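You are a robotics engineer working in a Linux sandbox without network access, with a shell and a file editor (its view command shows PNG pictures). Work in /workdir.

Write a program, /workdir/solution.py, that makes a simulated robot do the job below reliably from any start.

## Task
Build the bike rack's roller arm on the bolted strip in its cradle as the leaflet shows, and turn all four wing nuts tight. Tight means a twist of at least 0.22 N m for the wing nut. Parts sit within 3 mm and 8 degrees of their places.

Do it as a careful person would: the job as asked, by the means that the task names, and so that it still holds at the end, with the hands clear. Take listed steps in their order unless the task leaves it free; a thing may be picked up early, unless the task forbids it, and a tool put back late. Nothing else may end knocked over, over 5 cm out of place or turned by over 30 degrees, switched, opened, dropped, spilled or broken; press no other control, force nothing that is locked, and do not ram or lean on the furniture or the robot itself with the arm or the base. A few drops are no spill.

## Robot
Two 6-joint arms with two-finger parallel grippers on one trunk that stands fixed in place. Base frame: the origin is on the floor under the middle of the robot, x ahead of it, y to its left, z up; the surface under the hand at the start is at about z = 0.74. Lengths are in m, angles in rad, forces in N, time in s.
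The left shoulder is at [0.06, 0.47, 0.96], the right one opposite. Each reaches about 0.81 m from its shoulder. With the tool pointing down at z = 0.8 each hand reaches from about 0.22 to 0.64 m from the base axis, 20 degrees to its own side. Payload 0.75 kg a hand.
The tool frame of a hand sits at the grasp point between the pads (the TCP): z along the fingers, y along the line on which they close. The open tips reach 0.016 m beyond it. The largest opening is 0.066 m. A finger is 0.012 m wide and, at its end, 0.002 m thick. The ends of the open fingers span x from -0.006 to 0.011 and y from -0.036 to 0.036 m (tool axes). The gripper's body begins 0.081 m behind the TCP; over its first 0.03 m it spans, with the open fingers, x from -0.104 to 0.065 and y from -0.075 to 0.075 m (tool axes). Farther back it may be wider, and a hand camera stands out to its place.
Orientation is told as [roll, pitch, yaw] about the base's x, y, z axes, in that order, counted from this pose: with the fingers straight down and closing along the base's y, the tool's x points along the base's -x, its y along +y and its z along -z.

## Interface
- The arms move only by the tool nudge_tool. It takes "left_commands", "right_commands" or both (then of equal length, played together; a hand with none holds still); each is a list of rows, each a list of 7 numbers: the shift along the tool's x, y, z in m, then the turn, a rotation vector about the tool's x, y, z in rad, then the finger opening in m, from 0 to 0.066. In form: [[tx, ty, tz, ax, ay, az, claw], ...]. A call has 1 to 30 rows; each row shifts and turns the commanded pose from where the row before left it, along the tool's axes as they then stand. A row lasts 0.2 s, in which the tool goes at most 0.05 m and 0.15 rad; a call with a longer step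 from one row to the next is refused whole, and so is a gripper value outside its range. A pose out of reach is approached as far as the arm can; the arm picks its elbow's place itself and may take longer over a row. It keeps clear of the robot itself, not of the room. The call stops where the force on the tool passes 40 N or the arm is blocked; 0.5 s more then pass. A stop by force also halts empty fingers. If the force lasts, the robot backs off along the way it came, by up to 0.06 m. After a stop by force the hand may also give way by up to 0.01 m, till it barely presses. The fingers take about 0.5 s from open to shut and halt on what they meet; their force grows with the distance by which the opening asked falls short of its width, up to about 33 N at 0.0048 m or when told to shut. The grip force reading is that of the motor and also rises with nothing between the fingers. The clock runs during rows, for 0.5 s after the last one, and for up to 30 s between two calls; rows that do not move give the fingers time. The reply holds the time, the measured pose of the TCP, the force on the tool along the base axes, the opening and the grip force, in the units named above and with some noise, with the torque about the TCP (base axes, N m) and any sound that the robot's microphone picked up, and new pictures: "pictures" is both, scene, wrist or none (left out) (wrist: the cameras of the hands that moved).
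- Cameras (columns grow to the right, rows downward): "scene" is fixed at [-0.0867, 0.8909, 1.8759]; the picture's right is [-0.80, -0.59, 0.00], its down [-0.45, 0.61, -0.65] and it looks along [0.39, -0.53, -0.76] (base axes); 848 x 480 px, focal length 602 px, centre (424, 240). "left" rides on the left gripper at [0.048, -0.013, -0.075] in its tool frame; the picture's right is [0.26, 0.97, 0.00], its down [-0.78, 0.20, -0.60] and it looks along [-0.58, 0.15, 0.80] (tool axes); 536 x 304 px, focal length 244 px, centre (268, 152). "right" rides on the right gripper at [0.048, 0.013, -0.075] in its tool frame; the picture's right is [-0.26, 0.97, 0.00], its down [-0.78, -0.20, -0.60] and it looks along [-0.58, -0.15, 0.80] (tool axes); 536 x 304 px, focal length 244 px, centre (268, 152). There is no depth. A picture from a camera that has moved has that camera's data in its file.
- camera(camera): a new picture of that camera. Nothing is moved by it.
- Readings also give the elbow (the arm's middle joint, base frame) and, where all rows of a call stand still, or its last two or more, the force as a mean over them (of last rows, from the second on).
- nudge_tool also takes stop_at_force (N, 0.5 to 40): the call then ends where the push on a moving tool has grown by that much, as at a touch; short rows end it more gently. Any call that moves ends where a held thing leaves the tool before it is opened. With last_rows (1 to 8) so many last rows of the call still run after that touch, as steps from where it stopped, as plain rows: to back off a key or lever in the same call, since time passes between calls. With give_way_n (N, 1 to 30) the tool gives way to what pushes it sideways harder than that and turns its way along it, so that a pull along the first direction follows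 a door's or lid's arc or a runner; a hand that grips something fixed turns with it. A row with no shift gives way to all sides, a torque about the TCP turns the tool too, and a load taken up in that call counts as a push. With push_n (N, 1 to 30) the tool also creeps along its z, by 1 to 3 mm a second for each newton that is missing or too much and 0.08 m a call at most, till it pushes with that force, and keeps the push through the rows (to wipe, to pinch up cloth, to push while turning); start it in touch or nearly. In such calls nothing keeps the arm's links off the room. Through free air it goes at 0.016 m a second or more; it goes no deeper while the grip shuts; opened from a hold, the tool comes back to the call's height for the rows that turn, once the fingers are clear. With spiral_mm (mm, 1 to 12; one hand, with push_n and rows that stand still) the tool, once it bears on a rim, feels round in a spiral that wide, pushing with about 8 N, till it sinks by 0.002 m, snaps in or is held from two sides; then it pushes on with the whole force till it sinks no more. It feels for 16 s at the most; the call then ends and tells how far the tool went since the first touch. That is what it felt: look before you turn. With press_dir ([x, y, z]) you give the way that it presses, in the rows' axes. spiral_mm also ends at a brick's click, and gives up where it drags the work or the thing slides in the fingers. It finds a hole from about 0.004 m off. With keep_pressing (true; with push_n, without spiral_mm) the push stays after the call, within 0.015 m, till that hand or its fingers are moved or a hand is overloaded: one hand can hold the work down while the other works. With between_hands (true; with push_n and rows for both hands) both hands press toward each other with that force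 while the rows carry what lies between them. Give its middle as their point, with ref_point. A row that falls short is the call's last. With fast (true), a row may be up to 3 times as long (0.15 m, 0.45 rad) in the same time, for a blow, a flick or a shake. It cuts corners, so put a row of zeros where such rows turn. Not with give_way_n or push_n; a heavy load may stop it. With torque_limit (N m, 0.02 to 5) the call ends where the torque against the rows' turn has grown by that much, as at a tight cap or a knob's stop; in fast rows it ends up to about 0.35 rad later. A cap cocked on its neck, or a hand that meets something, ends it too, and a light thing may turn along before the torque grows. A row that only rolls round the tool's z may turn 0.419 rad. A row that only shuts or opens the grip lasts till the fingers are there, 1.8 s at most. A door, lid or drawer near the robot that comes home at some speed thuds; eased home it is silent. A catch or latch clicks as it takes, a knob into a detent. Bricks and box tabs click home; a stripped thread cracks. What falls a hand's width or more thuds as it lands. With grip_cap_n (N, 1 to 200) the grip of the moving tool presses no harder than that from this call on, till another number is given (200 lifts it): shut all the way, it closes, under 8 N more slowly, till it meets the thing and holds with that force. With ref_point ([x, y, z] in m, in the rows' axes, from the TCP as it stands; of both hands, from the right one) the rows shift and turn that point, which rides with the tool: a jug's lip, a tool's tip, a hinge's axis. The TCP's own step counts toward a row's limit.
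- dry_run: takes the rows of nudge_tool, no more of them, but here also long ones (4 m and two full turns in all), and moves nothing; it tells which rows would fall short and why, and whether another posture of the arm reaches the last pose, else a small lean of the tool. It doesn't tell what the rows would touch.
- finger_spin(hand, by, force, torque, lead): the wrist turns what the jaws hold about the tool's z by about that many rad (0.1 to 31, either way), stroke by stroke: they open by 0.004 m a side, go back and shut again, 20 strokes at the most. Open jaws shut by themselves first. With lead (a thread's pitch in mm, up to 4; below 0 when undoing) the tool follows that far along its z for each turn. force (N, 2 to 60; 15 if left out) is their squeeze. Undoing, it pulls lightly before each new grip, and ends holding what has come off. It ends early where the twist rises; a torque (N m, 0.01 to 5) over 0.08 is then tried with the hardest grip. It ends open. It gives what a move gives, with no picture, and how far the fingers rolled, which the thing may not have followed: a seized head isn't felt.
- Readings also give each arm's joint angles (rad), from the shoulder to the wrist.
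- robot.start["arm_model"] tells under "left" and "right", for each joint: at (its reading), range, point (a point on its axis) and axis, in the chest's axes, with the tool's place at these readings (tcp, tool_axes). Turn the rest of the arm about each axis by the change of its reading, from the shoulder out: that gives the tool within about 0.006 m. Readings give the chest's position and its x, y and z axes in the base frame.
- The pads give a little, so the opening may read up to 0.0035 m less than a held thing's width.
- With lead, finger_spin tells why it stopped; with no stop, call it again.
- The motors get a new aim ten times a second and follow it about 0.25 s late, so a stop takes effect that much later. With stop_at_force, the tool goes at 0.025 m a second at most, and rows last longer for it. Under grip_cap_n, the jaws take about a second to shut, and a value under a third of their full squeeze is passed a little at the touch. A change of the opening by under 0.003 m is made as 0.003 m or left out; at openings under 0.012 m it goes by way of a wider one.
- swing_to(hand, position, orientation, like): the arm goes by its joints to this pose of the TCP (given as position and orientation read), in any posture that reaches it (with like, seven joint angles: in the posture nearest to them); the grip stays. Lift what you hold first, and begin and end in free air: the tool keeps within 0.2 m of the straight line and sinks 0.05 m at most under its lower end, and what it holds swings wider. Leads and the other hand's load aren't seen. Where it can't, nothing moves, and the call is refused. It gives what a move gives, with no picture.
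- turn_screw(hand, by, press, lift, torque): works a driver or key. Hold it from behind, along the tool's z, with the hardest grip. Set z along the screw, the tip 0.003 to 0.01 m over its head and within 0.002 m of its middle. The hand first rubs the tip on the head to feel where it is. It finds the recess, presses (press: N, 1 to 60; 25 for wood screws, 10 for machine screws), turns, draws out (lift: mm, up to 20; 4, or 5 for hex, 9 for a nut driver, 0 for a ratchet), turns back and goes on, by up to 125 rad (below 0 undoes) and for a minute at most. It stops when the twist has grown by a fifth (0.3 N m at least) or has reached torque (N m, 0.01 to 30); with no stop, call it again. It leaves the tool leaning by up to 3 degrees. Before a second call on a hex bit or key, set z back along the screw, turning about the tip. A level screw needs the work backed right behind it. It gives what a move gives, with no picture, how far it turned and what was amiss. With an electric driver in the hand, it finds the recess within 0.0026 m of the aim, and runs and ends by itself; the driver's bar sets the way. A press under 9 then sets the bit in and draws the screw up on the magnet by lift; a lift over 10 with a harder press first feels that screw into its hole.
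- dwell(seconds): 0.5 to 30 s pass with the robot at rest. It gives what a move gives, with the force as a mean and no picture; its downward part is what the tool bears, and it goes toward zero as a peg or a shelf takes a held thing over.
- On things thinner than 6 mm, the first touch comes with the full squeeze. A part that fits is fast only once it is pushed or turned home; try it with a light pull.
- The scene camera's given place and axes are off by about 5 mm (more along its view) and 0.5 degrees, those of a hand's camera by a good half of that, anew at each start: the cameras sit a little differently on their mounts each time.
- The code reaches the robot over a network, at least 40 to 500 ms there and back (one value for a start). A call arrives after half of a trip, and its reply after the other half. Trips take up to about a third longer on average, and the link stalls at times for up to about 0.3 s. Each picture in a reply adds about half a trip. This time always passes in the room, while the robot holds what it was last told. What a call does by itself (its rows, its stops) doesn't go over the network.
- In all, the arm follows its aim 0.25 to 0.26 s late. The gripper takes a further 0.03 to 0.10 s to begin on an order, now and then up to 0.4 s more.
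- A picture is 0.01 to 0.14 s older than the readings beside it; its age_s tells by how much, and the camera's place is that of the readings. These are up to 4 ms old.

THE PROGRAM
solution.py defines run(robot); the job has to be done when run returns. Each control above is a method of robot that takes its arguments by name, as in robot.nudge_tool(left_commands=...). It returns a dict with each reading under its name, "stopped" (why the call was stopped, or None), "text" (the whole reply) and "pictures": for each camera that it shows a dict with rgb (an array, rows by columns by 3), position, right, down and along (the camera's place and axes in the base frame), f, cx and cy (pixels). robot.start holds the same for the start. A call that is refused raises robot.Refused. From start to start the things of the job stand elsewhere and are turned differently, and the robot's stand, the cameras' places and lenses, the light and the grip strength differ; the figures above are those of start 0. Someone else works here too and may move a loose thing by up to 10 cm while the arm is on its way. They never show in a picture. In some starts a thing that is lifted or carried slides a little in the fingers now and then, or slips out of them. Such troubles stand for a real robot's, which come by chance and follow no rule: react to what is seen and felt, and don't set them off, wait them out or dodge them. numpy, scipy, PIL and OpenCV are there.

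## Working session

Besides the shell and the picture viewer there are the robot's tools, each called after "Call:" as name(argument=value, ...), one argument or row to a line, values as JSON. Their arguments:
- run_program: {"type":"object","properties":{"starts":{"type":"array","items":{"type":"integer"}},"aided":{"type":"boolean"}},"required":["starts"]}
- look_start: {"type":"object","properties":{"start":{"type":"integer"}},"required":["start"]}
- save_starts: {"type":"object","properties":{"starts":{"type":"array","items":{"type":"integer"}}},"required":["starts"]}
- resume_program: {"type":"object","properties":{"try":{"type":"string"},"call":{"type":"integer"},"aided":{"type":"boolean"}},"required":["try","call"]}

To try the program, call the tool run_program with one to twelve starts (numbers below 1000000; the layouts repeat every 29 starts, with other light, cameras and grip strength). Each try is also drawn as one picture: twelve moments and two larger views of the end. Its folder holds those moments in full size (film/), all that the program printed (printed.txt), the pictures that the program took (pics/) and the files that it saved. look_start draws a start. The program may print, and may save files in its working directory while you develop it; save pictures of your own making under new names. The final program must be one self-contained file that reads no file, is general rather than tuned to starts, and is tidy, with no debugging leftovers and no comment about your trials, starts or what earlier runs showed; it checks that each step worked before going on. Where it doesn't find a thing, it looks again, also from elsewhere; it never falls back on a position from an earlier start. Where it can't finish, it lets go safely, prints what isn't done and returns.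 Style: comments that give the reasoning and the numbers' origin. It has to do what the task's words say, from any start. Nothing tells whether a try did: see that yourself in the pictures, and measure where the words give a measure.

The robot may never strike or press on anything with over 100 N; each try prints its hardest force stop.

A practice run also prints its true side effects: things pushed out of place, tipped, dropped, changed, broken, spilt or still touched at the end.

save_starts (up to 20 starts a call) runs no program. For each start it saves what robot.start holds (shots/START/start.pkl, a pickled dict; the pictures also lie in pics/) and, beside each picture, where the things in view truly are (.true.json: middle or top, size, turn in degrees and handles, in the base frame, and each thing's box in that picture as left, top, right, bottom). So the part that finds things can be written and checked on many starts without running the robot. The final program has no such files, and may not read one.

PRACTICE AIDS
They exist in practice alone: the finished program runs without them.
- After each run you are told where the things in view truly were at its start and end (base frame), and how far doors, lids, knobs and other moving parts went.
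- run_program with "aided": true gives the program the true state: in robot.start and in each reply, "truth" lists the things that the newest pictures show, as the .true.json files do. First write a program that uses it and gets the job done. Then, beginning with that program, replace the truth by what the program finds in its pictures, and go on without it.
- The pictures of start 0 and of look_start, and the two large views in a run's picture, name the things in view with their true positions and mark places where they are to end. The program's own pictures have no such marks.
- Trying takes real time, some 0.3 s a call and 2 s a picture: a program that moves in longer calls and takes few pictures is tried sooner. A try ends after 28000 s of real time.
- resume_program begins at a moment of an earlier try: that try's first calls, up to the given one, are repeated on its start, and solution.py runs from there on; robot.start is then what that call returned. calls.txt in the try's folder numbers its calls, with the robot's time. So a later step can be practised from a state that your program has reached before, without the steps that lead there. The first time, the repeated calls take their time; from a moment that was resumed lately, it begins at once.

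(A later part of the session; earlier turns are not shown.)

```bash
cd /workdir; head -c 29000 src/11_work.py
```

```text
# ---------------------------------------------------------------- taking parts and setting them on bolts

SUPPLY = {WASHER: 4, ROLLER: 2, SHORT: 2, PULLEY: 1, LONG: 1, NUT: 4}
APPROACH = 0.045        # the last look at a part is from this far short of the grasp
GENTLE = 10             # N
SIDES = np.array([far * heading(angle) for far in (0.03, 0.042) for angle in np.arange(12) * np.pi / 6])


def upright(pose):
    """The pose turned about its own place until its z is plumb, with the same end up."""
    return Pose(pose.p, axes(np.sign(pose.z[2] + 1e-9) * UP, pose.R[:, 1]) if abs(pose.R[2, 1]) < 0.9 else axes(UP, np.cross(UP, pose.R[:, 0])))


def yaw_of(pose):
    return np.arctan2(pose.R[1, 0], pose.R[0, 0])


class Fitter:
    """The steps with single parts. Each one looks before it acts and checks afterward."""

    def __init__(self, world):
        self.world = world
        self.cradle_lost = False

    def make_way(self, arm):
        for other in self.world.arms:
            if other is not arm:
                self.world.park(other)

    def tour(self, arm, sights, distance):
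        """Views of points, each with the hand's facing and tilt. Those that the arm can't take safely are left out."""
        world, views = self.world, []
        self.make_way(arm)
        for point, facing, tilt in sights:
            pose = look_pose(arm, point, facing, distance, tilt, lowest=0.82)
            if pose and world.clearance(arm, pose[None], OPEN)[0] > 0.02:
                arm.opening = OPEN
                world.go(arm, pose)
                views.append(look(arm))
        return views

    def settle(self, part):
        """Takes out what a fit adds to a part that plainly stands or lies on something level."""
        pose = part.pose
        if abs(pose.z[2]) > 0.99:
            pose = upright(pose)
        elif abs(pose.z[2]) < 0.1:
            pose = Pose(pose.p, axes(pose.z * [1, 1, 0], pose.R[:, 1]))
        skin = pose.out(part.kind.skin)
        under = (skin[:, 2] - self.world.floor(skin)).min()
        part.pose = pose.shifted(-under * UP) if -0.006 < under < 0.0025 else pose
        return part

    def find(self, kind, views, middle, reach):
        """Adds the parts of a kind that these views show and that aren't known yet."""
        world = self.world
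        if views:
            world.bench.adjust(views, (4, 2), (CRADLE, LEFT_BOARD, RIGHT_BOARD), arms=False, moved=())
        for raised in (False, True):
            if views and self.missing(kind):
                wanted = dict.fromkeys(SUPPLY, 0) | {kind: self.missing(kind)}
                world.loose += [self.settle(part) for part in Search(world, views, raised).parts(wanted, middle, reach, world.loose)
                                if min(norm((part.pose.p - world.bolt(index).p)[:2]) for index in range(4)) > 0.008]

    def missing(self, kind):
        return SUPPLY[kind] - sum(part.kind is kind for part in self.world.loose + sum(self.world.stacks, []))

    def seek_near(self, kind, point, views=()):
        """Looks round a place where a part was last seen, adding to the views that there are of it."""
        arm = min(self.world.arms, key=lambda arm: norm(arm.shoulder - point))
        sights = [(np.r_[point[:2] + (x, y), 0.755], facing, 0) for x, y, facing in
                  ((-0.07, 0, 0), (0.05, 0, 0), (0, 0.05, -1.2 * arm.sign), (0, -0.05, 0.9 * arm.sign))]
        self.find(kind, [*views, *self.tour(arm, sights, 0.25)], point, (0.15, 0.15))

    def seek_everywhere(self, kind, round_number=1):
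        """Looks all over the table; each round does so with the hand turned otherwise."""
        middle = self.world.cradle.pose.p
        for arm in self.world.arms:
            if self.missing(kind):
                sights = [(middle + (x, arm.sign * y, 0.755), -0.6 * arm.sign * ((k + round_number) % 3), 0) for k, y in enumerate((0.56, 0.44, 0.32, 0.2, 0.06))
                          for x in (-0.17, -0.06, 0.06, 0.17)[::1 - 2 * (k % 2)]]
                self.find(kind, self.tour(arm, sights, 0.25), middle + (0, 0.33 * arm.sign, 0), (0.27, 0.36))

    def find_strip(self, pose, other):
        """Finds a strip within 0.14 m of its last pose, apart from the other strip: in a map of the pale wood, then by its edges.
        Gives its pose and the views."""
        last, other = (np.r_[known.p[:2], yaw_of(known)] for known in (pose, other))
        views = [view for arm in self.world.arms for view in self.tour(
            arm, [(pose.p + (x, arm.sign * y, 0), facing * arm.sign, 0.1) for x, y, facing in ((-0.03, 0.3, 0), (0.03, 0.24, -1.2), (0, 0.07, 0))], 0.3)]
        pale = mosaic(views, View.pale, pose.p[2] + STRIP[2] / 2) * (beyond(last, STRIP) < 0.14) * (beyond(other, STRIP) > 0.005)
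        x, y, yaw = best_rectangle(pale, STRIP, last[2] + np.arange(-0.6, 0.61, 0.015))
        fit = Fit(Body(STRIP_SHAPE, Pose((x, y, pose.p[2]), about(2, yaw))), views,
                  [slide(0.005, np.eye(3)), twist(0.02, np.eye(3))], sum(self.world.stacks, []))
        dbg("strip found", share=fit.share, count=fit.count, was=pose, now=fit.pose)
        if fit.share < 0.35:
            raise Trouble("a strip is not to be seen")
        return fit.pose, views

    def find_cradle(self):
        """Finds the loose cradle anew, after it may have been pushed."""
        world = self.world
        last = world.bolted.pose.shifted(((BUILT_TOP if world.strip_on else STRIP_TOP) - STRIP[2] / 2) * UP)
        found, views = self.find_strip(last, Pose() if world.strip_on else world.top_strip.pose)
        world.move_cradle(found.p - last.p, yaw_of(found) - yaw_of(last), last.p)
        # The stacks may hide the strip's ends. Its place along its length shows better in what stands on it and round it.
        frame = world.bolted.pose
        stacked = [Solid(frame.into(part.pose.out(solid.corners))) for part in sum(world.stacks, []) for solid in part.shape.solids]
        marks = Shape(stacked + BOLTED_SHAPE.solids[1:] + fixture_shape(CRADLE, ["stop"]), spacing=0.004)
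        fits = [Fit(Body(marks, frame @ Pose((0, y, 0))), views, [slide(0.002)], [world.top_strip], 100, 2) for y in np.arange(-0.06, 0.061, 0.006)]
        dbg("cradle", shares=[fit.share for fit in fits], off=max(fits, key=lambda fit: fit.share).pose.p - frame.p)
        world.move_cradle(max(fits, key=lambda fit: fit.share).pose.p - frame.p, 0, frame.p)
        self.cradle_lost = False

    def recognise(self, part, view):
        """Fits a loose part to a close view. Tells whether it is there."""
        kind, raised = part.kind, self.world.on_shelf(part.pose.p)
        search = Search(self.world, [view], raised)
        others = [other for other in self.world.loose if other is not part and norm(other.pose.p - part.pose.p) < 0.1]
        unsure = [slide(0.003), slide(0.0007, [UP]), twist(0.12), twist(0.06, np.eye(3)[:2])]
        fits = [Fit(part, [view], unsure, others)]
        if kind is NUT or search.judge(kind, fits[0], [view]) < 0.5:        # it may lie otherwise than was thought
            rival = Search(self.world, [view] + part.views, raised).part_at(kind, part.pose.p, others)
            fits += [Fit(rival, [view], unsure, others)] if rival else []
        # Steel mirrors the table at some angles; from this close, a good outline is proof enough.
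        scores = [max(search.judge(kind, fit, [view]), fit.share - 0.2) - 0.03 * k for k, fit in enumerate(fits)]
        dbg("recognise", kind.name, scores=scores, shares=[fit.share for fit in fits], was=part.pose, now=[fit.pose for fit in fits])
        if max(scores) > 0.3:
            part.pose, part.views = fits[np.argmax(scores)].pose, [view] + part.views[:3]
            self.settle(part)
        return max(scores) > 0.3

    def check(self, part, view):
        """Whether a loose part is still there; if not, it is sought nearby."""
        if self.recognise(part, view):
            return True
        self.world.loose.remove(part)
        self.seek_near(part.kind, part.pose.p)
        return False

    def come_near(self, move):
        """Takes a last look at a part from close by. Gives the tool's pose on it, or None if it lies otherwise than was planned for."""
        world, part, arm = self.world, move.part, move.arm
        planned = part.pose @ move.grasp
        approach = backed(planned, APPROACH)
        self.make_way(arm)
        Hands(arm).grip(OPEN if world.clearance(arm, approach[None], OPEN)[0] > 0.008 else opening_for(move.width))
        world.go(arm, approach)
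        if not self.check(part, look(arm)):
            return None
        tool = part.pose @ move.grasp
        if norm(tool.p - planned.p) > 0.005 or norm(turn_vector(tool.R @ planned.R.T)) > 0.2:
            part.failures += 0.1
            return None
        return tool

    def drag(self, move):
        """Presses the shut fingertips on a part with a few newtons, and draws it over the table."""
        part, arm, hands = move.part, move.arm, Hands(move.arm)
        shift, tool = move.stop.p - part.pose.p, self.come_near(move)
        if tool:
            part.failures, part.dragged = part.failures + 0.3, unit(shift)
            hands.grip(0)
            hands.creep([tool], tool.z)
            steps = np.linspace(0, 1, 8)[:, None]
            hands.follow([tool.shifted(np.vstack([-0.007 * steps * UP, steps * shift - 0.007 * UP]))])
            part.pose = part.pose.shifted((arm.pose.p - tool.p) * [1, 1, 0])
            dbg("dragged", off=arm.pose.p - tool.p, force=arm.force)
            hands.line([backed(arm.pose, APPROACH).shifted(0.005 * UP)], 0.015)
            hands.grip(OPEN)
            self.check(part, look(arm))

    def take(self, move):
        """Picks a part up. Tells False if a new plan is needed."""
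        world, part, arm, hands = self.world, move.part, move.arm, Hands(move.arm)
        tool, opening = self.come_near(move), opening_for(move.width)
        if not tool:
            return False
        approach = arm.pose
        # Fingers that have missed a part were most likely too high.
        tool = world.on_floor(tool.shifted(-0.002 * (part.failures >= 1) * UP), opening)[0]
        part.failures += 1
        hands.grip(opening)
        hands.creep([tool], tool.z)
        if world.on_floor(tool.shifted(-0.0015 * UP), opening)[1] > 0:      # the arm's height is unsure by that much
            hands.touch_down()
        off = tool.into(arm.pose.p)
        dbg("at grasp", off=off, tool=tool)
        if norm(off) > 0.005:
            hands.line([approach])
            raise Trouble(f"the fingers met something on their way to a {part.kind.name}")
        # A lying nut offers the pads only the thin edges of its wings, and the full squeeze would flip it out.
        hands.grip(0, GENTLE if part.kind is NUT and move.stop else 200)
        dbg("closed", width=arm.width, expected=move.width)
        # The pads give by up to 3.5 mm; an eight-sided part is 3 mm wider over its corners; a wing may turn flat between them.
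        width = arm.width
        if not (EMPTY if move.width == WING_WIDTH else move.width - 0.0045) < width < move.width + 0.004:
            hands.grip(opening)
            hands.line([approach])
            raise Trouble(f"the fingers closed to {width:.4f} m on a {part.kind.name}")
        world.loose.remove(part)
        held = arm.pose.inv() @ part.pose
        arm.held = Part(part.kind, Pose(held.p * [1, 0, 1] + move.grasp.inv().p * [0, 1, 0], move.grasp.R.T))
        arm.held.failures, arm.held.stops = part.failures - 1, part.stops
        hands.shift(0.012 * UP, 0.006)
        hands.shift(0.03 * UP)
        return True

    def fit_held(self, arm, view, size=1.0):
        """Finds how the part sits in the fingers, and tells whether it shows there. They centre it and square it
        to their faces; it may slide and swivel between them."""
        held, tool = arm.held, view.tool
        body, (x, y, z) = Body(held.shape, tool @ held.pose), tool.R.T
        unsure = [slide(0.003 * size, [x, z]), slide(0.0004, [y]), twist(0.13 * size, [y]), twist(0.03, [x, z])]
        if held.kind in STRIP_ENDS.values():      # both hands keep it level, but it may roll between the fingers
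            x, y, z = body.pose.R.T
            unsure = [slide(0.003 * size, [y, z]), slide(0.0015 * size, [x]), twist(0.1 * size, [y]), twist(0.015, [x, z])]
        if held.kind.sides < 12:
            unsure.append(twist(0.15 * size, [body.pose.z]))
        fit = Fit(body, [view], unsure)
        dbg("held", held.kind.name, share=fit.share, count=fit.count, was=held.pose, now=tool.inv() @ fit.pose)
        if fit.share > 0.35:
            held.pose = tool.inv() @ fit.pose
        return fit.share > 0.35 or (size < 2.5 and self.fit_held(arm, view, 2.5))

    def see_held(self, arm, size=1.0):
        view = look(arm)
        if not self.fit_held(arm, view, size):
            raise Trouble(f"the {arm.held.kind.name} does not sit in the fingers as it should")
        return view

    def hiding(self, view):
        """What may stand between the camera and a bolt."""
        held = view.arm.held
        return sum(self.world.stacks, []) + ([Body(held.shape, view.tool @ held.pose)] if held else [])

    def fit_site(self, index, view, guess, size):
        """Fits a bolt and the strip round it to a view, close to a guess."""
        unsure = [slide(size), slide(size, [UP]), twist(6 * size, np.eye(3)[:2]), twist(10 * size)]
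        return Fit(Body(BOLT_SITES[self.world.strip_on][index], guess), [view], unsure, self.hiding(view))

    def fit_bolt(self, index, view):
        """How surely (up to 1) a view shows a bolt within 12 mm of where it is thought to be, and the pose of its top.
        The strip's long edges fit anywhere along it, so the bolt's end is sought first, on its own."""
        guess = self.world.bolt(index)

        def fit_end(pose, size):
            fit = Fit(Body(BOLT_ENDS[self.world.strip_on], pose), [view], [slide(size), slide(0.3 * size, [UP])], self.hiding(view), 200, 2)
            # The thread and the holes have edges too, but the flat end is of a more even shade.
            uneven = ramp(sample(view.light, view.project(fit.pose.out(BOLT_FACE))).std(), 0.04, 0.3)
            return fit.share * min(fit.count / 45, 1) * (1 - 0.35 * uneven), fit.pose

        steps = np.linspace(-0.012, 0.012, 7)
        ends = sorted((fit_end(guess.shifted([x, y, 0]), 0.0017) for x in steps for y in steps), key=lambda end: -end[0])
        sites = [self.fit_site(index, view, Pose((*pose.p[:2], guess.p[2]), guess.R), 0.0012) for pose in [guess] + [end[1] for end in ends[:4]]]
        scores = np.array([0.7 * fit_end(site.pose, 0.0002)[0] + 0.3 * site.share for site in sites])
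        # The arm's errors explain 2 mm; a place farther off needs better proof.
        best = np.argmax(scores - 0.15 * ramp(norm([site.pose.p - guess.p for site in sites]), 0.002, 0.005))
        dbg("bolt", index, score=scores[best], share=sites[best].share, count=sites[best].count, was=guess, now=sites[best].pose)
        return scores[best], sites[best].pose

    def see_bolt(self, index, view):
        score, bolt = self.fit_bolt(index, view)
        if score > 0.55:
            self.world.note_bolt(index, bolt.p)
        return bolt if score > (0.3 if norm(bolt.p - self.world.bolt(index).p) < 0.004 else 0.45) else None

    def bolt_in_sight(self, arm, tool, index):
        """How well the upper end of a bolt shows from a tool pose, past the fingers and what they hold. Its tip counts most."""
        camera, depths = tool @ arm.true_mount(), np.array([0, 0, 0.003, 0.007, 0.013, 0.02])
        points = (self.world.bolt(index).p - depths[:, None, None] * UP + 0.008 * heading(np.arange(6) * np.pi / 3)).reshape(-1, 3)
        local = camera.into(points)
        seen = (np.abs(local[:, :2]) < local[:, 2:] * [1.0, 0.58]).all(1)
        for body in (Body(arm.held.shape, tool @ arm.held.pose), Body(fingers_shape(round(arm.width, 3)), tool)):
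            seen &= ~body.hides(camera.p, points)
        return seen.mean() - norm(local[0])

    def glimpse_bolt(self, hands, tools, which, index, used):
        """Right over a bolt, the part hides its end. So the hands step aside from these poses, for one of them to see it.
        `used` keeps a cost for each side, so that every look is from another."""
        world, arm = self.world, hands.arms[which]
        carried = [world.top_strip] * (len(tools) > 1)
        score = np.array([self.bolt_in_sight(arm, tools[which].shifted(side), index) for side in SIDES]) - 2 * norm(SIDES) - used
        for holder, tool in zip(hands.arms, tools):
            aside = tool.shifted(SIDES - 0.002 * UP)
            score[(holder.room(aside) < -0.03) | (world.clearance(holder, aside, holder.width, holder.held, carried) < 0.005)] -= 10
        side = SIDES[score.argmax()]
        used += 0.25 * (norm(SIDES - side) < 0.02)
        if carried:
            hands.line([tool.shifted(side) for tool in tools], 0.015)
        else:
            world.go(arm, tools[0].shifted(side))
        return self.see_bolt(index, self.see_held(arm))

    def thread(self, hands, indices, tool_axes):
        """Brings the hole under each hand over its bolt and presses it on. Gives the bolts' poses as the hands see them,
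        and how far the part has gone on."""
        world, arms, kind = self.world, hands.arms, hands.arms[0].held.kind
        bolts = [world.bolt(index) for index in indices]
        # As it begins to sink, the arm drifts ahead by a millimetre or so. The aim allows for that, and more after a miss.
        leads = np.tile([-0.0006, 0, 0], (len(arms), 1))

        def over(height, shifts=0 * leads):
            """The tools' poses with the part upright, its underside this high over the bolt's tip."""
            return [upright(Pose(bolt.p + shift + (BOLT_TIP - BOLT_TOP + height + kind.length / 2) * UP, turned @ arm.held.pose.R))
                    @ arm.held.pose.inv() for arm, bolt, turned, shift in zip(arms, bolts, tool_axes, shifts)]

        def offsets(bolts):
            return np.array([(arm.pose @ arm.held.pose).p - bolt.p for arm, bolt in zip(arms, bolts)])

        def measure():
            """How far the part's underside is below the tips (0 if it is beside one or askew), and each hole's offset."""
            for arm in arms:
                self.see_held(arm)
            offs, tilt = offsets(bolts), max(angle_between(arm.pose.R @ arm.held.pose.z, UP) for arm in arms)
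            depth = BOLT_TIP - BOLT_TOP + kind.length / 2 - offs[:, 2].max()
            dbg("pressed", kind.name, depth=depth, off=offs, tilt=tilt)
            return depth * (norm(offs[:, :2]).max() < 0.005 and tilt < 0.25), offs * [1, 1, 0]

        used, unseen = np.zeros((len(arms), len(SIDES))), 0
        for attempt in range(7):
            seen = [self.glimpse_bolt(hands, over(0.018), k, index, used[k]) for k, index in enumerate(indices)]
            # The top strip's holes are as far apart as the bolts, so along it both hands must see the same offset.
            dbg("glimpse", spread=1e3 * np.ptp(offsets(seen) @ world.bolted.pose.R[:, 1]) if all(seen) else -1)
            if not all(seen) or np.ptp(offsets(seen) @ world.bolted.pose.R[:, 1]) > 0.004:
                unseen += 1
                self.cradle_lost = unseen > 2
                if self.cradle_lost:
                    raise Trouble("a bolt is not to be seen where it was")
                continue
            bolts = seen
            hands.line(over(0.018), 0.012)
            hands.creep(over(0.008), -UP)
            fits = [self.fit_site(index, self.see_held(arm, 0.4), bolt, 0.0006) for arm, index, bolt in zip(arms, indices, bolts)]
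            dbg("second", share=[fit.share for fit in fits], off=[fit.pose.p - bolt.p for fit, bolt in zip(fits, bolts)])
            bolts = [fit.pose if fit.share > 0.5 else bolt for fit, bolt in zip(fits, bolts)]
            hands.creep(over(0.003), -UP)
            dbg("before", off=offsets(bolts))
            # A part that misses stops within 2 mm of the tip's height; a nut that fits, 5 to 8 mm under it. In between,
            # the hole's rim is on the tip's flank, and a further push takes it on. Pushed hard, a nut spins out of the fingers.
            push, least, most = (0.013, 0.0045, 0.0095) if kind is NUT else (0.015, 0.0055, 0.03)
            hands.press(push, over(0.003, leads))
            depth, offs = measure()
            if 0.002 < depth < least and (len(arms) == 1 or norm(offs).max() < 0.0015):
                hands.press(push - 0.009, [pose.shifted(-0.5 * off) for pose, off in zip(hands.poses, offs)])
                depth, offs = measure()
            if least < depth < most:
                return bolts, depth
            leads = np.clip(leads - 0.2 * offs, -0.002, 0.002)
            hands.shift(0.028 * UP, 0.008)
        raise Trouble(f"the {kind.name} does not go onto its bolt")

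    def set_on(self, arm, index):
        """Threads the held part on a bolt, lowers it and lets go."""
        world, held, hands, kind = self.world, arm.held, Hands(arm), arm.held.kind
        ends = [held.pose] + [held.pose @ Pose(R=about(0, np.pi))] * (kind is not NUT)
        settings = [Planner(world, kind, index).setting(arm, end.inv()) for end in ends]
        end = np.argmin([setting[0] for setting in settings])
        cost, tool_axes, lowest = settings[end]
        if cost == NO_WAY:
            raise Trouble(f"the {kind.name} sits in the fingers so that it can't be set on its bolt")
        held.pose = ends[end]
        (bolt,), depth = self.thread(hands, [index], [tool_axes])
        if BOLT_TIP - depth > lowest + 0.003 and kind is not NUT:
            short = hands.lower(BOLT_TIP - depth - lowest - 0.001)
            dbg("lowered", off=short)
        turned = arm.pose.R @ held.pose.R
        arm.held = None
        hands.grip(opening_for(kind.width))
        self.rise(arm, bolt.p[2] + (0.026 if kind is NUT else 0.018))
        hands.grip(OPEN)
        if not self.is_seated(kind, index, look(arm), bolt, [turned]) and not self.seek_on_bolt(kind, index):
            raise Trouble(f"the {kind.name} is not to be seen on its bolt")

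    def rise(self, arm, height):
        """Straight up, until the fingertips are at this height."""
        for _ in range(3):
            rise = height - arm.pose.out(hand_points(arm, arm.width)[0])[:, 2].min()
            if rise > 0.003:
                Hands(arm).shift(rise * UP, 0.015)

    def fit_nut(self, index, guess, views, height, lean):
        """How surely some views show a nut on a bolt (0: not at all), and its pose. `height` and `lean` tell how unsure those are."""
        world, best, pose = self.world, 0, guess
        unsure = [slide(0.0015), slide(height, [UP]), twist(0.2), twist(lean, np.eye(3)[:2])]
        yaws, pivot = np.arange(9) * np.pi / 9, np.r_[guess.p[:2], STRIP_TOP - STRIP[2]]
        # The bolted strip can rock in its cradle by 0.1 rad. Sought that widely, the wings also fit the strip's edges,
        # so such a fit needs a higher score.
        for rocks, turns, least in (([0], [0], 0.45), ([0], yaws[1:], 0.5), ((-0.1, -0.066, -0.033, 0.033, 0.066, 0.1), yaws, 0.6)):
            starts = [guess.turned(yaw * UP).turned(rock * world.bolted.pose.R[:, 1], pivot) for yaw in turns for rock in rocks]
            fit = max((Fit(Part(NUT, start), views, unsure, [world.bolted]) for start in starts), key=lambda fit: fit.share)
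            score = nut_score(fit, views) * (abs(fit.pose.p[2] - guess.p[2]) < 0.005)
            dbg("nut", index, len(views), share=fit.share, score=score, was=guess, now=fit.pose, height=fit.pose.out(NUT_FOOT)[2] - BUILT_TOP)
            if score > max(least, best + 0.04):
                best, pose = score, fit.pose
            if best > SURE_NUT:
                world.note_bolt(index, pose.out(NUT_FOOT))
                break
        return best, pose

    def is_seated(self, kind, index, view, bolt, turns):
        """Whether a view shows such a part, turned in one of these ways, as the next one on a bolt. If so, it is noted."""
        world = self.world
        place = bolt.p + (world.seat(index, kind) + kind.length / 2 - BOLT_TOP) * UP
        starts = [upright(Pose(place, turned)) for turned in turns]
        if kind is NUT:         # it sits loosely on the thread's start until it is turned, and may lean
            score, pose = self.fit_nut(index, starts[0], [view], 0.002, 0.1)
            seated, place = score > SURE_NUT, np.r_[pose.p[:2], place[2]]
        else:
            unsure = [slide(0.001), slide(0.002, [UP]), twist(0.15), twist(0.02, np.eye(3)[:2])]
            fit = max((Fit(Part(kind, start), [view], unsure, world.stacks[index] + [world.bolted]) for start in starts), key=lambda fit: fit.share)
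            dbg("seat", kind.name, share=fit.share, count=fit.count, was=Pose(place, fit.pose.R), now=fit.pose)
            seated, pose = fit.share > 0.4 and abs(fit.pose.p[2] - place[2]) < 0.004, fit.pose
        if seated:
            world.stacks[index].append(Part(kind, Pose(place, pose.R)))
        return seated

    def seek_on_bolt(self, kind, index):
        """Looks from other sides whether such a part is the next one on a bolt. If not, it may have fallen beside it."""
        bolt = self.world.bolt(index)
        arm = min(self.world.arms, key=lambda arm: norm(arm.shoulder - bolt.p))
        point = np.r_[bolt.p[:2], self.world.seat(index, kind) + kind.length / 2]
        turns = about(2, np.arange(0, 2 * np.pi / kind.sides, 0.3))
        views = self.tour(arm, [(point, facing * arm.sign, 0.15) for facing in (0, -1.2)], 0.17)
        if any(self.is_seated(kind, index, view, self.see_bolt(index, view) or bolt, turns) for view in views):
            return True
        self.seek_near(kind, bolt.p, views)
        return False

    def put_down(self, arm, stop):
        """Lays the held part on the table, and looks how it has come to lie."""
        world, held, hands = self.world, arm.held, Hands(arm)
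        kind, opening = held.kind, opening_for(arm.width + 0.002)
        tool = stop @ held.pose.inv()
        world.go(arm, tool.shifted(0.03 * UP))
        # A pinched nut may have swivelled beyond telling. No harm: the soft arm feels the table.
        self.fit_held(arm, look(arm))
        # The tool keeps its planned axes and sinks until the part or a fingertip is on the table.
        tool = world.on_floor(resting(kind, stop.p * [1, 1, 0] + TABLE * UP, tool.R @ held.pose.R) @ held.pose.inv(), opening)[0]
        hands.creep([tool.shifted(0.004 * UP)], -UP)
        hands.press(0.005)
        pose = arm.pose @ held.pose
        arm.held = None
        hands.grip(opening)
        if kind is NUT and pose.z[2] > 0.72:
            pose = upright(Pose(pose.out(NUT_FOOT) - NUT_FOOT, pose.R))
        part = Part(kind, resting(kind, pose.p * [1, 1, 0] + TABLE * UP, pose.R))
        part.failures, part.stops = held.failures, held.stops + 1
        world.loose.append(part)
        hands.line([backed(arm.pose, APPROACH).shifted(0.005 * UP)], 0.015)
        hands.grip(OPEN)
        self.check(part, look(arm))

    def empty(self, arm):
        """Lays what a hand holds on the free table. Tells whether it held anything."""
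        held = arm.held
        if arm.holds():
            self.rise(arm, max(arm.pose.p[2], TABLE + 0.04))
            stop = any_stop(self.world, arm, held.kind, held.pose.inv())
            if stop is None:
                raise Trouble(f"there is no free place for the {held.kind.name}")
            held.failures += 0.5
            self.put_down(arm, stop)
            return True
        if arm.opening == 0:
            Hands(arm).grip(opening_for(arm.width))
        self.rise(arm, arm.pose.p[2] + 0.01)
        return False

    def recover(self, arm, kind, index):
        """After trouble, empties the hand and finds out where the part is now."""
        last = arm.pose.p
        if not self.empty(arm) and self.missing(kind):
            if norm((last - self.world.bolt(index).p)[:2]) < 0.03:
                self.seek_on_bolt(kind, index)
            else:
                self.seek_near(kind, last)

    def bring(self, kind, index):
        """Gets a part of this kind onto a bolt."""
        world, count, arm = self.world, len(self.world.stacks[index]), None
        searches = 0
        for attempt in range(20):
            try:
                if arm:
                    self.recover(arm, kind, index)
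                if self.cradle_lost:
                    self.find_cradle()
                    if self.missing(kind):
                        self.seek_on_bolt(kind, index)
                if len(world.stacks[index]) > count:
                    return
                arm, move = None, Planner(world, kind, index).plan([part for part in world.loose if part.kind is kind])
                if move.part is None:
                    searches += 1
                    if searches > 3:
             
```

```bash
cd /workdir; tail -c +29001 src/11_work.py; cat src/14_run.py
```

```text
           break
                    world.loose = [part for part in world.loose if part.kind is not kind]
                    self.seek_everywhere(kind, searches)
                    # A part that is nowhere on the table may be on the bolt after all, and this elsewhere than was thought.
                    self.cradle_lost = not any(part.kind is kind for part in world.loose)
                    continue
                dbg("move", kind.name, index, move.arm.side, cost=move.cost, at=move.part.pose, stop=move.stop, tool=move.part.pose @ move.grasp)
                arm = move.arm
                if move.width == 0:
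                    self.drag(move)
                elif self.take(move):
                    if move.stop:
                        self.put_down(arm, move.stop)
                    else:
                        self.set_on(arm, index)
                        return
                arm = None
            except Trouble as trouble:
                print(f"Trying again: {trouble}.")
                dbg("trouble", str(trouble))
        raise Trouble(f"no {kind.name} could be brought onto bolt {index + 1}")


# ---------------------------------------------------------------- the job

def prepare(arms):
    """Surveys the table, from other viewpoints if need be, and notes the loose parts."""
    for offset in (0, 0.03, 0.06):
        try:
            world, views = survey(arms, offset)
            break
        except Trouble as trouble:
            print(f"Looking again: {trouble}.")
    else:
        raise Trouble("the cradle, the peg boards and the leaflet could not all be found")
    fitter = NutFitter(world)
    world.loose = [fitter.settle(part) for part in Search(world, views).parts(SUPPLY, world.cradle.pose.p, (0.3, 0.63))]
    return fitter


def let_go(fitter):
    """Puts down whatever the hands still hold, and takes them out of the way."""
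    world = fitter.world
    if any(arm.held and arm.held.kind in STRIP_ENDS.values() for arm in world.arms):
        fitter.lay_back()
    for arm in world.arms:
        fitter.empty(arm)
        world.park(arm)


def run(robot):
    steps = [(f"{kind.name} on bolt {index + 1}", NutFitter.bring, (kind, index)) for kind, index in sum(STACKING, [])]
    steps.append(("top strip on the bolts", NutFitter.set_strip, ()))
    steps += [(f"wing nut tight on bolt {index + 1}", NutFitter.fasten, (index,)) for index in NUT_ORDER]
    steps.append(("last check of the wing nuts", NutFitter.recheck, ()))
    fitter = None
    try:
        fitter = prepare([Arm(robot, side) for side in ("left", "right")])
        while steps:
            name, step, arguments = steps[0]
            dbg("state", fitter.world, name)
            step(fitter, *arguments)
            steps.pop(0)
        print("The roller arm is built and its four wing nuts are tight.")
    except (Trouble, robot.Refused) as trouble:
        print(f"Giving up: {trouble}. Not done: {', '.join(step[0] for step in steps)}.")
    try:
        if fitter:
            let_go(fitter)
    except (Trouble, robot.Refused) as trouble:
        print(f"The hands could not be taken clear: {trouble}.")
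```

```bash
cd /workdir; cat src/12_strip.py src/13_nuts.py
```

```text
# ---------------------------------------------------------------- the top strip

STRIP_OPENING = STRIP[0] + 0.018


def strip_end(strip, index):
    return strip @ Pose((0, BOLT_Y[index], 0))


def strip_grasp(world, arm, index, places, limit):
    """The best hold on one end of the top strip at all these places, and on the bolts: its cost, and the tool's pose in that
    end's axes. The fingers close across the width, near the hole. They may lean along the strip; leaning across it,
    they hold it by two edges, which friction allows."""
    inward, along, across, flip = (np.ravel(a) for a in np.meshgrid(
        (-0.014, 0.004, 0.024, 0.045, 0.07, 0.1), np.radians(np.arange(-50, 51, 10)), np.radians(np.arange(-15, 16, 5)), (-1, 1)))
    turned = about(1, across) @ about(0, along) @ about(2, flip * np.pi / 2) @ TOOL_DOWN
    grasps = Pose(np.outer(inward, (0, -arm.sign, 0)) - apply(turned, [PAD_X, 0, 0.008]), turned)
    lying = [strip_end(place, index) @ grasps for place in places]
    built = world.bolt(index).shifted((BUILT_TOP - STRIP[2] / 2 - BOLT_TOP) * UP) @ grasps
    # The camera should look steeply down at the hole, and have it well inside its picture.
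    camera = grasps @ arm.mount
    hole = camera.inv().p
    cost = (np.maximum(reach_cost(arm, lying[0], 0.01), reach_cost(arm, lying[-1], 0.14)) + reach_cost(arm, built, 0.05)
            + 0.5 * along ** 2 + 12 * across ** 2 + 6 * np.abs(inward - 0.01) + np.where(arm.room(backed(lying[0], APPROACH)) > 0, 0, NO_WAY)
            + 3 * np.maximum(angle_between(camera.p, UP) - 0.5, 0) + 5 * np.maximum(np.abs(hole[:, 1] / hole[:, 2]) - 0.45, 0))
    best = (limit, None)
    for k in np.argsort(cost):
        if cost[k] >= best[0]:
            break
        gap = 0.01
        for poses in (lying[-1][k].shifted(np.arange(0, 0.15, 0.02)[:, None] * UP), backed(lying[0][k], [0.02, APPROACH]),
                      lying[0][k].toward(lying[-1][k], np.linspace(0, 1, 6)), built[k].shifted(np.arange(0, 0.05, 0.02)[:, None] * UP)):
            if gap > 0.003:
                gap = min(gap, world.clearance(arm, poses, STRIP_OPENING, but=[world.top_strip]).min())
        if gap > 0.003 and cost[k] + 150 * (0.01 - gap) < best[0]:
            best = (cost[k] + 150 * (0.01 - gap), grasps[k])
    return best if best[1] else (NO_WAY, None)


def plan_strip(world):
    """For both hands in their order: the arm, its end and its grasp; and the place at which the second hand takes hold.
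    Where the strip lies far out and to one side, the nearer hand first slides it over its rest toward the other."""
    here, best = world.top_strip.pose, (NO_WAY, None, None)
    first, second = sorted(zip(world.arms, STRIP_ENDS), key=lambda own: norm(own[0].shoulder - strip_end(here, own[1]).p))
    skin = STRIP_SHAPE.solids[0].skin(0.008)
    # The rest's blocks are 0.135 m from its middle and 0.044 m wide, so they still carry the strip after these moves.
    places = [(0, here)] + [(0.5 + 3 * slide, here.shifted([-0.005, -first[0].sign * slide, 0]).turned(-share * turn_vector(here.R)[2] * UP))
                            for slide in (0, 0.03, 0.06, 0.09, 0.12) for share in (0, 1)]
    for cost, place in places:
        if place is here or min(body.gap(place.out(skin), 0.01).min() for body in world.bodies([world.top_strip, world.rest])) > 0.004:
            far, far_grasp = strip_grasp(world, *second, [place], best[0] - cost - 0.2)
            near, near_grasp = strip_grasp(world, *first, [here, place], best[0] - cost - far) if far_grasp else (NO_WAY, None)
            if near_grasp:
                best = (cost + far + near, [(*first, near_grasp), (*second, far_grasp)], place)
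    if best[1] is None:
        raise Trouble("the hands can't reach both ends of the top strip")
    dbg("strip plan", cost=best[0], was=here, now=best[2], turned=[np.r_[1e3 * g.p[1], np.degrees(Rotation.from_matrix(g.R @ TOOL_DOWN).as_euler("zxy"))] for _, _, g in best[1]])
    return best[1:]


class StripFitter(Fitter):
    """The top strip goes over all four bolts at once, so it takes both hands."""

    way_back = {}       # for each hand, the poses through which it has lifted the strip

    def take_end(self, arm, index, grasp):
        """Closes a hand on its end of the top strip."""
        world, hands = self.world, Hands(arm)
        end = Part(STRIP_ENDS[index], strip_end(world.top_strip.pose, index))
        hands.grip(OPEN)
        world.go(arm, backed(end.pose @ grasp, APPROACH))
        fit = Fit(end, [look(arm)], [slide(0.005), slide(0.001, [UP]), twist(0.015)], sum(world.stacks, []))
        dbg("strip end", share=fit.share, count=fit.count, was=end.pose, now=fit.pose)
        if fit.share < 0.4:
            raise Trouble("the top strip is not where it was")
        tool = fit.pose @ grasp
        hands.grip(STRIP_OPENING)
        hands.creep([tool], tool.z)
        hands.grip(0)
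        dbg("closed", width=arm.width, off=tool.into(arm.pose.p))
        if not -0.005 < arm.width - STRIP[0] < 0.004:
            raise Trouble(f"the fingers closed to {arm.width:.4f} m on the top strip")
        arm.held = Part(end.kind, arm.pose.inv() @ fit.pose)

    def take_strip(self):
        world = self.world
        self.way_back = {}
        holds, place = plan_strip(world)
        for arm, index, grasp in holds:
            self.take_end(arm, index, grasp)
            if place is not world.top_strip.pose:
                Hands(arm).line([strip_end(place, index).shifted(0.002 * UP) @ grasp], 0.008)
                world.top_strip.pose = place
        hands = Hands(*world.arms)
        # The arms reach higher the nearer they come, so the last 20 mm are gained on the way to the bolts.
        level = (BOLT_TIP + STRIP[2] / 2 - place.p[2]) * UP
        shifts = np.array([0 * UP, 0.015 * UP, level, level + 0.02 * UP + (world.bolted.pose.p - place.p) * [0.4, 0, 0]])
        self.way_back = {arm: arm.pose.shifted(shifts) for arm in world.arms}
        for k in (1, 2, 3):
            hands.line([way[k] for way in self.way_back.values()], 0.008 if k == 1 else 0.015)

    def release_strip(self, arms):
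        """Opens these hands and lifts them clear."""
        for arm in arms:
            arm.held = None
        Hands(*arms).grip(STRIP_OPENING)
        for arm in arms:
            self.rise(arm, max(arm.pose.p[2] + 0.02, self.world.top_strip.pose.p[2] + 0.04))
            Hands(arm).grip(OPEN)

    def lay_back(self):
        """After trouble, puts the top strip back on its rest with the hands that still have it."""
        world = self.world
        ways = {arm: way for arm, way in self.way_back.items() if arm.holds()}
        for arm in world.arms:
            if arm not in ways:
                self.release_strip([arm])
        if ways:
            hands, ways = Hands(*ways), list(ways.values())
            away = norm((hands.poses[0].p - ways[0].p[0])[:2]) > 0.02
            if away:
                hands.line([Pose((*pose.p[:2], way.p[3, 2]), pose.R) for pose, way in zip(hands.poses, ways)], 0.008)
            for k in (3, 2, 1) if away else (1,):
                hands.line([way[k] for way in ways], 0.015)
            hands.lower(0.017)
            self.release_strip(hands.arms)

    def set_strip(self):
        """Takes the top strip from its rest and lowers it over the bolts."""
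        world, hands = self.world, Hands(*self.world.arms)
        for attempt in range(5):
            try:
                if attempt:
                    self.lay_back()
                    world.top_strip.pose = self.find_strip(world.top_strip.pose, world.bolted.pose)[0]
                if self.cradle_lost:
                    self.find_cradle()
                self.take_strip()
                bolts, depth = self.thread(hands, list(STRIP_ENDS), [world.bolted.pose.R @ arm.held.pose.R.T for arm in world.arms])
                short = hands.lower(BOLT_TIP - depth - BUILT_TOP + STRIP[2])
                dbg("lowered", off=short)
                if short.max() > 0.008:
                    raise Trouble("the top strip jams on the bolts")
                break
            except Trouble as trouble:
                print(f"Trying again: {trouble}.")
                dbg("trouble", str(trouble))
        else:
            raise Trouble("the top strip could not be set on the bolts")
        world.top_strip.pose = world.bolted.pose.shifted((BUILT_TOP - STRIP[2] / 2) * UP)
        world.strip_on = True
        self.release_strip(world.arms)
        for arm, index, bolt in zip(world.arms, STRIP_ENDS, bolts):
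            self.check_strip(arm, index, bolt)

    def check_strip(self, arm, index, bolt):
        """The top strip is down if its end shows at the right height, with the bolt standing out of it."""
        def is_down(view):
            fit = self.fit_site(index, view, bolt, 0.002)
            dbg("strip down", share=fit.share, was=bolt, now=fit.pose)
            return fit.share > 0.35 and fit.pose.p[2] < bolt.p[2] + 0.0045

        if not is_down(look(arm)) and not any(map(is_down, self.tour(arm, [(bolt.p, facing * arm.sign, 0.15) for facing in (0, -1.2)], 0.15))):
            raise Trouble("the top strip does not lie on the spacers")


# ---------------------------------------------------------------- turning the wing nuts

# The fingers stand to both sides of the hub like a fork, and push the wings round with their edges. Nothing is
# squeezed, so the hand may lean and be off the bolt's axis by some millimetres.
FORK = 0.027            # while it comes down
NARROW_FORK = 0.021     # while it turns: a wing's tip could slip past the wide one
SLACK = 0.72            # from its middle position, the fork turns this far before it meets the wings
PITCH = 0.00125
TRAVEL = 0.0075         # from the thread's start down to the strip: six turns
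LIFT = 0.028            # this far back, the fingertips are clear of the wings
# The torque reading includes up to 0.1 N m of the wrist's friction, so this leaves about twice the 0.22 N m asked for.
TIGHT = 0.55
NUT_ORDER = (0, 3, 1, 2)    # the ends first, so that the strip is held level


def fork_axis(world, index):
    """The arm that reaches a nut with the least lean, and the direction of its fingers."""
    point = world.bolt(index).p + 0.02 * UP
    for lean in np.arange(0, 0.7, 0.02):
        for arm in sorted(world.arms, key=lambda arm: norm(arm.shoulder - point)):
            z = turn(lean * np.cross(unit((point - arm.shoulder) * [1, 1, 0]), UP)) @ -UP
            if joint_room((arm.motors_for(backed(Pose(point, axes(z, [0, 1, 0])), [0, LIFT]))) * [1, 1, 1, 1, 1, 0]).min() > 0.02:
                return arm, z
    raise Trouble("a bolt is out of reach")


def fork_pose(arm, nut, z):
    """The tool's pose astride a nut, with the wrist wound back as far as it goes."""
    # The lower fingertip stays 4 mm or more over the nut's foot, and the tool's axis meets the nut's half way up the wings.
    tips = max(0.008, 0.004 + 0.016 * norm(z[:2]))
    place = nut.pose.out(NUT_FOOT) + 0.013 * UP + ((0.013 - tips) / -z[2] - 0.016) * z
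    tools = Pose(place, axes(z, np.outer([1, -1], np.cross(z, nut.pose.R[:, 1]))))
    spin = arm.motors_for(tools)[:, 5]
    return tools[np.where(spin > JOINT_LOW[5], spin, np.inf).argmin()]


def gap_under(pose):
    """How high over the top strip a nut's foot is."""
    return pose.out(NUT_FOOT)[2] - BUILT_TOP


def spin_rows(arm, angle, step):
    count = int(abs(angle) / step) + 1
    return [[0, 0, 0, 0, 0, angle / count, arm.opening]] * count


class NutFitter(StripFitter):
    def see_nut(self, index, views):
        """Finds how the nut on a bolt is turned and where it is, and tells how surely. Its height takes two views
        to tell and is unsure even then, so the search for it starts half way to what the turns made give."""
        nut = self.world.stacks[index][-1]
        guess = upright(nut.pose).shifted((max(TRAVEL - nut.turns * PITCH, 0) - gap_under(nut.pose)) / 2 * UP)
        score, pose = self.fit_nut(index, guess, views, 0.002 if len(views) > 1 else 0.0003, 0.12 if nut.turns < 1 else 0.03)
        nut.pose = pose.shifted((np.clip(gap_under(pose), 0, TRAVEL + 0.0015) - gap_under(pose)) * UP)
        return score

    def astride(self, arm, z, index):
        """Sets the fork on a nut, with one look before the wrist winds back and one after."""
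        hands, nut = Hands(arm), self.world.stacks[index][-1]

        def wind_back():
            angle = arm.motors_for(fork_pose(arm, nut, z))[5] - arm.q[5]
            if abs(angle) > 0.2:
                self.rise(arm, nut.pose.p[2] + NUT.length / 2 + 0.006)
                arm.send(spin_rows(arm, angle, 0.4))

        above = backed(fork_pose(arm, nut, z), LIFT)
        if norm(above.p - arm.pose.p) > 0.008 or angle_between(z, arm.pose.z) > 0.1:
            self.world.go(arm, above.turned(2.4 * z))
        if arm.opening != FORK:
            hands.grip(FORK)
        views = [look(arm)]
        self.see_nut(index, views)
        wind_back()
        if self.see_nut(index, views + [look(arm)]) < (0.5 if nut.turns < 2 else 0.45):
            raise Trouble("the wing nut is not to be seen on its bolt")
        wind_back()
        tool = fork_pose(arm, nut, z)
        hands.line([backed(tool, 0.008)], 0.01)
        hands.line([tool], 0.004)
        dbg("astride", off=tool.into(arm.pose.p), spin=arm.q[5])

    @staticmethod
    def note_turn(nut, angle):
        turns = max(angle, 0) / (2 * np.pi)
        nut.turns += turns
        nut.pose = nut.pose.turned(-2 * np.pi * turns * UP).shifted(-turns * PITCH * UP)

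    def stroke(self, arm, nut, slowly):
        """Turns the fork to the wrist's end. Tells whether the nut held it up before."""
        start = arm.q[5]
        rows = spin_rows(arm, JOINT_HIGH[5] - start, 0.05 if slowly else 0.4)
        stopped = arm.send(rows, may_stop=True, torque_limit=0.15)
        dbg("stroke", spin=[start, arm.q[5]], torque=arm.motor_torques()[5], stopped=(stopped or "")[:20])
        self.note_turn(nut, arm.q[5] - start - SLACK)
        return bool(stopped)

    def pull_tight(self, arm, nut):
        """Turns on in steps that can't overshoot: a seated nut takes up to 6 N m per rad. Tells whether the torque was reached.
        A fork that bears on one wing only walks off the nut, and has to be set anew."""
        start, place = arm.q[5], arm.pose.p
        for _ in range(50):
            missing = TIGHT + arm.motor_torques()[5]
            dbg("pull", spin=100 * arm.q[5], torque=TIGHT - missing, width=arm.width, drift=norm(arm.pose.p - place))
            if missing < 0 or arm.q[5] > JOINT_HIGH[5] + 0.08 or norm(arm.pose.p - place) > 0.004:
                break
            arm.send(spin_rows(arm, (missing + 0.1) / 6, 0.4) + arm.still(2), may_stop=True)
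        self.note_turn(nut, arm.q[5] - start - 0.15)
        return missing < 0

    def tighten(self, index):
        """Runs the nut on a bolt down, half a turn to a stroke, and pulls it tight."""
        nut, (arm, z) = self.world.stacks[index][-1], fork_axis(self.world, index)
        hands = Hands(arm)
        self.make_way(arm)
        for _ in range(30):
            self.astride(arm, z, index)
            gap = gap_under(nut.pose)
            # A stop takes effect 0.25 s late, so the last two turns are slow.
            hands.grip(NARROW_FORK)
            held_up = self.stroke(arm, nut, nut.turns > 4 or gap < 0.002)
            # A nut that binds while it is still high is cocked on the thread, and is turned back a little.
            cocked = held_up and nut.turns < 3 and gap > 0.004
            tight = held_up and not cocked and self.pull_tight(arm, nut)
            arm.opening = FORK
            back = min(2 * SLACK + 0.5 if cocked else 0.35, arm.q[5] - JOINT_LOW[5])
            arm.send(spin_rows(arm, -back, 0.25), may_stop=True)
            hands.line([backed(arm.pose, LIFT)], 0.012)
            if tight:
                return
        raise Trouble("the wing nut does not run down")

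    def fasten(self, index):
        """Sees to it that a bolt has its nut, and that this is tight."""
        world, stack = self.world, self.world.stacks[index]
        for attempt in range(4):
            if stack[-1].kind is not NUT:
                self.bring(NUT, index)
            try:
                return self.tighten(index)
            except Trouble as trouble:
                print(f"Trying again: {trouble}.")
                dbg("trouble", str(trouble))
                self.rise(fork_axis(world, index)[0], BOLT_TIP + 0.03)
                # Only a nut that has not taken the thread yet can have fallen off.
                if stack[-1].turns < 2:
                    turns = stack.pop().turns
                    if self.seek_on_bolt(NUT, index):
                        stack[-1].turns = turns
                elif attempt:
                    self.find_cradle()
        raise Trouble(f"the wing nut on bolt {index + 1} could not be tightened")

    def recheck(self):
        """Tightening one nut may draw the strip down from under another. So they are tried in turn, until none has given way since."""
        waiting = list(NUT_ORDER[-2::-1])
        for _ in range(12):
            index = waiting.pop(0)
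            before = self.world.stacks[index][-1].turns
            self.fasten(index)
            given = 2 * np.pi * (self.world.stacks[index][-1].turns - before)
            dbg("given", index, angle=100 * given)
            if given > 0.5:
                waiting += [other for other in NUT_ORDER if other != index and other not in waiting]
            if not waiting:
                return
        raise Trouble("the wing nuts keep giving way")
```

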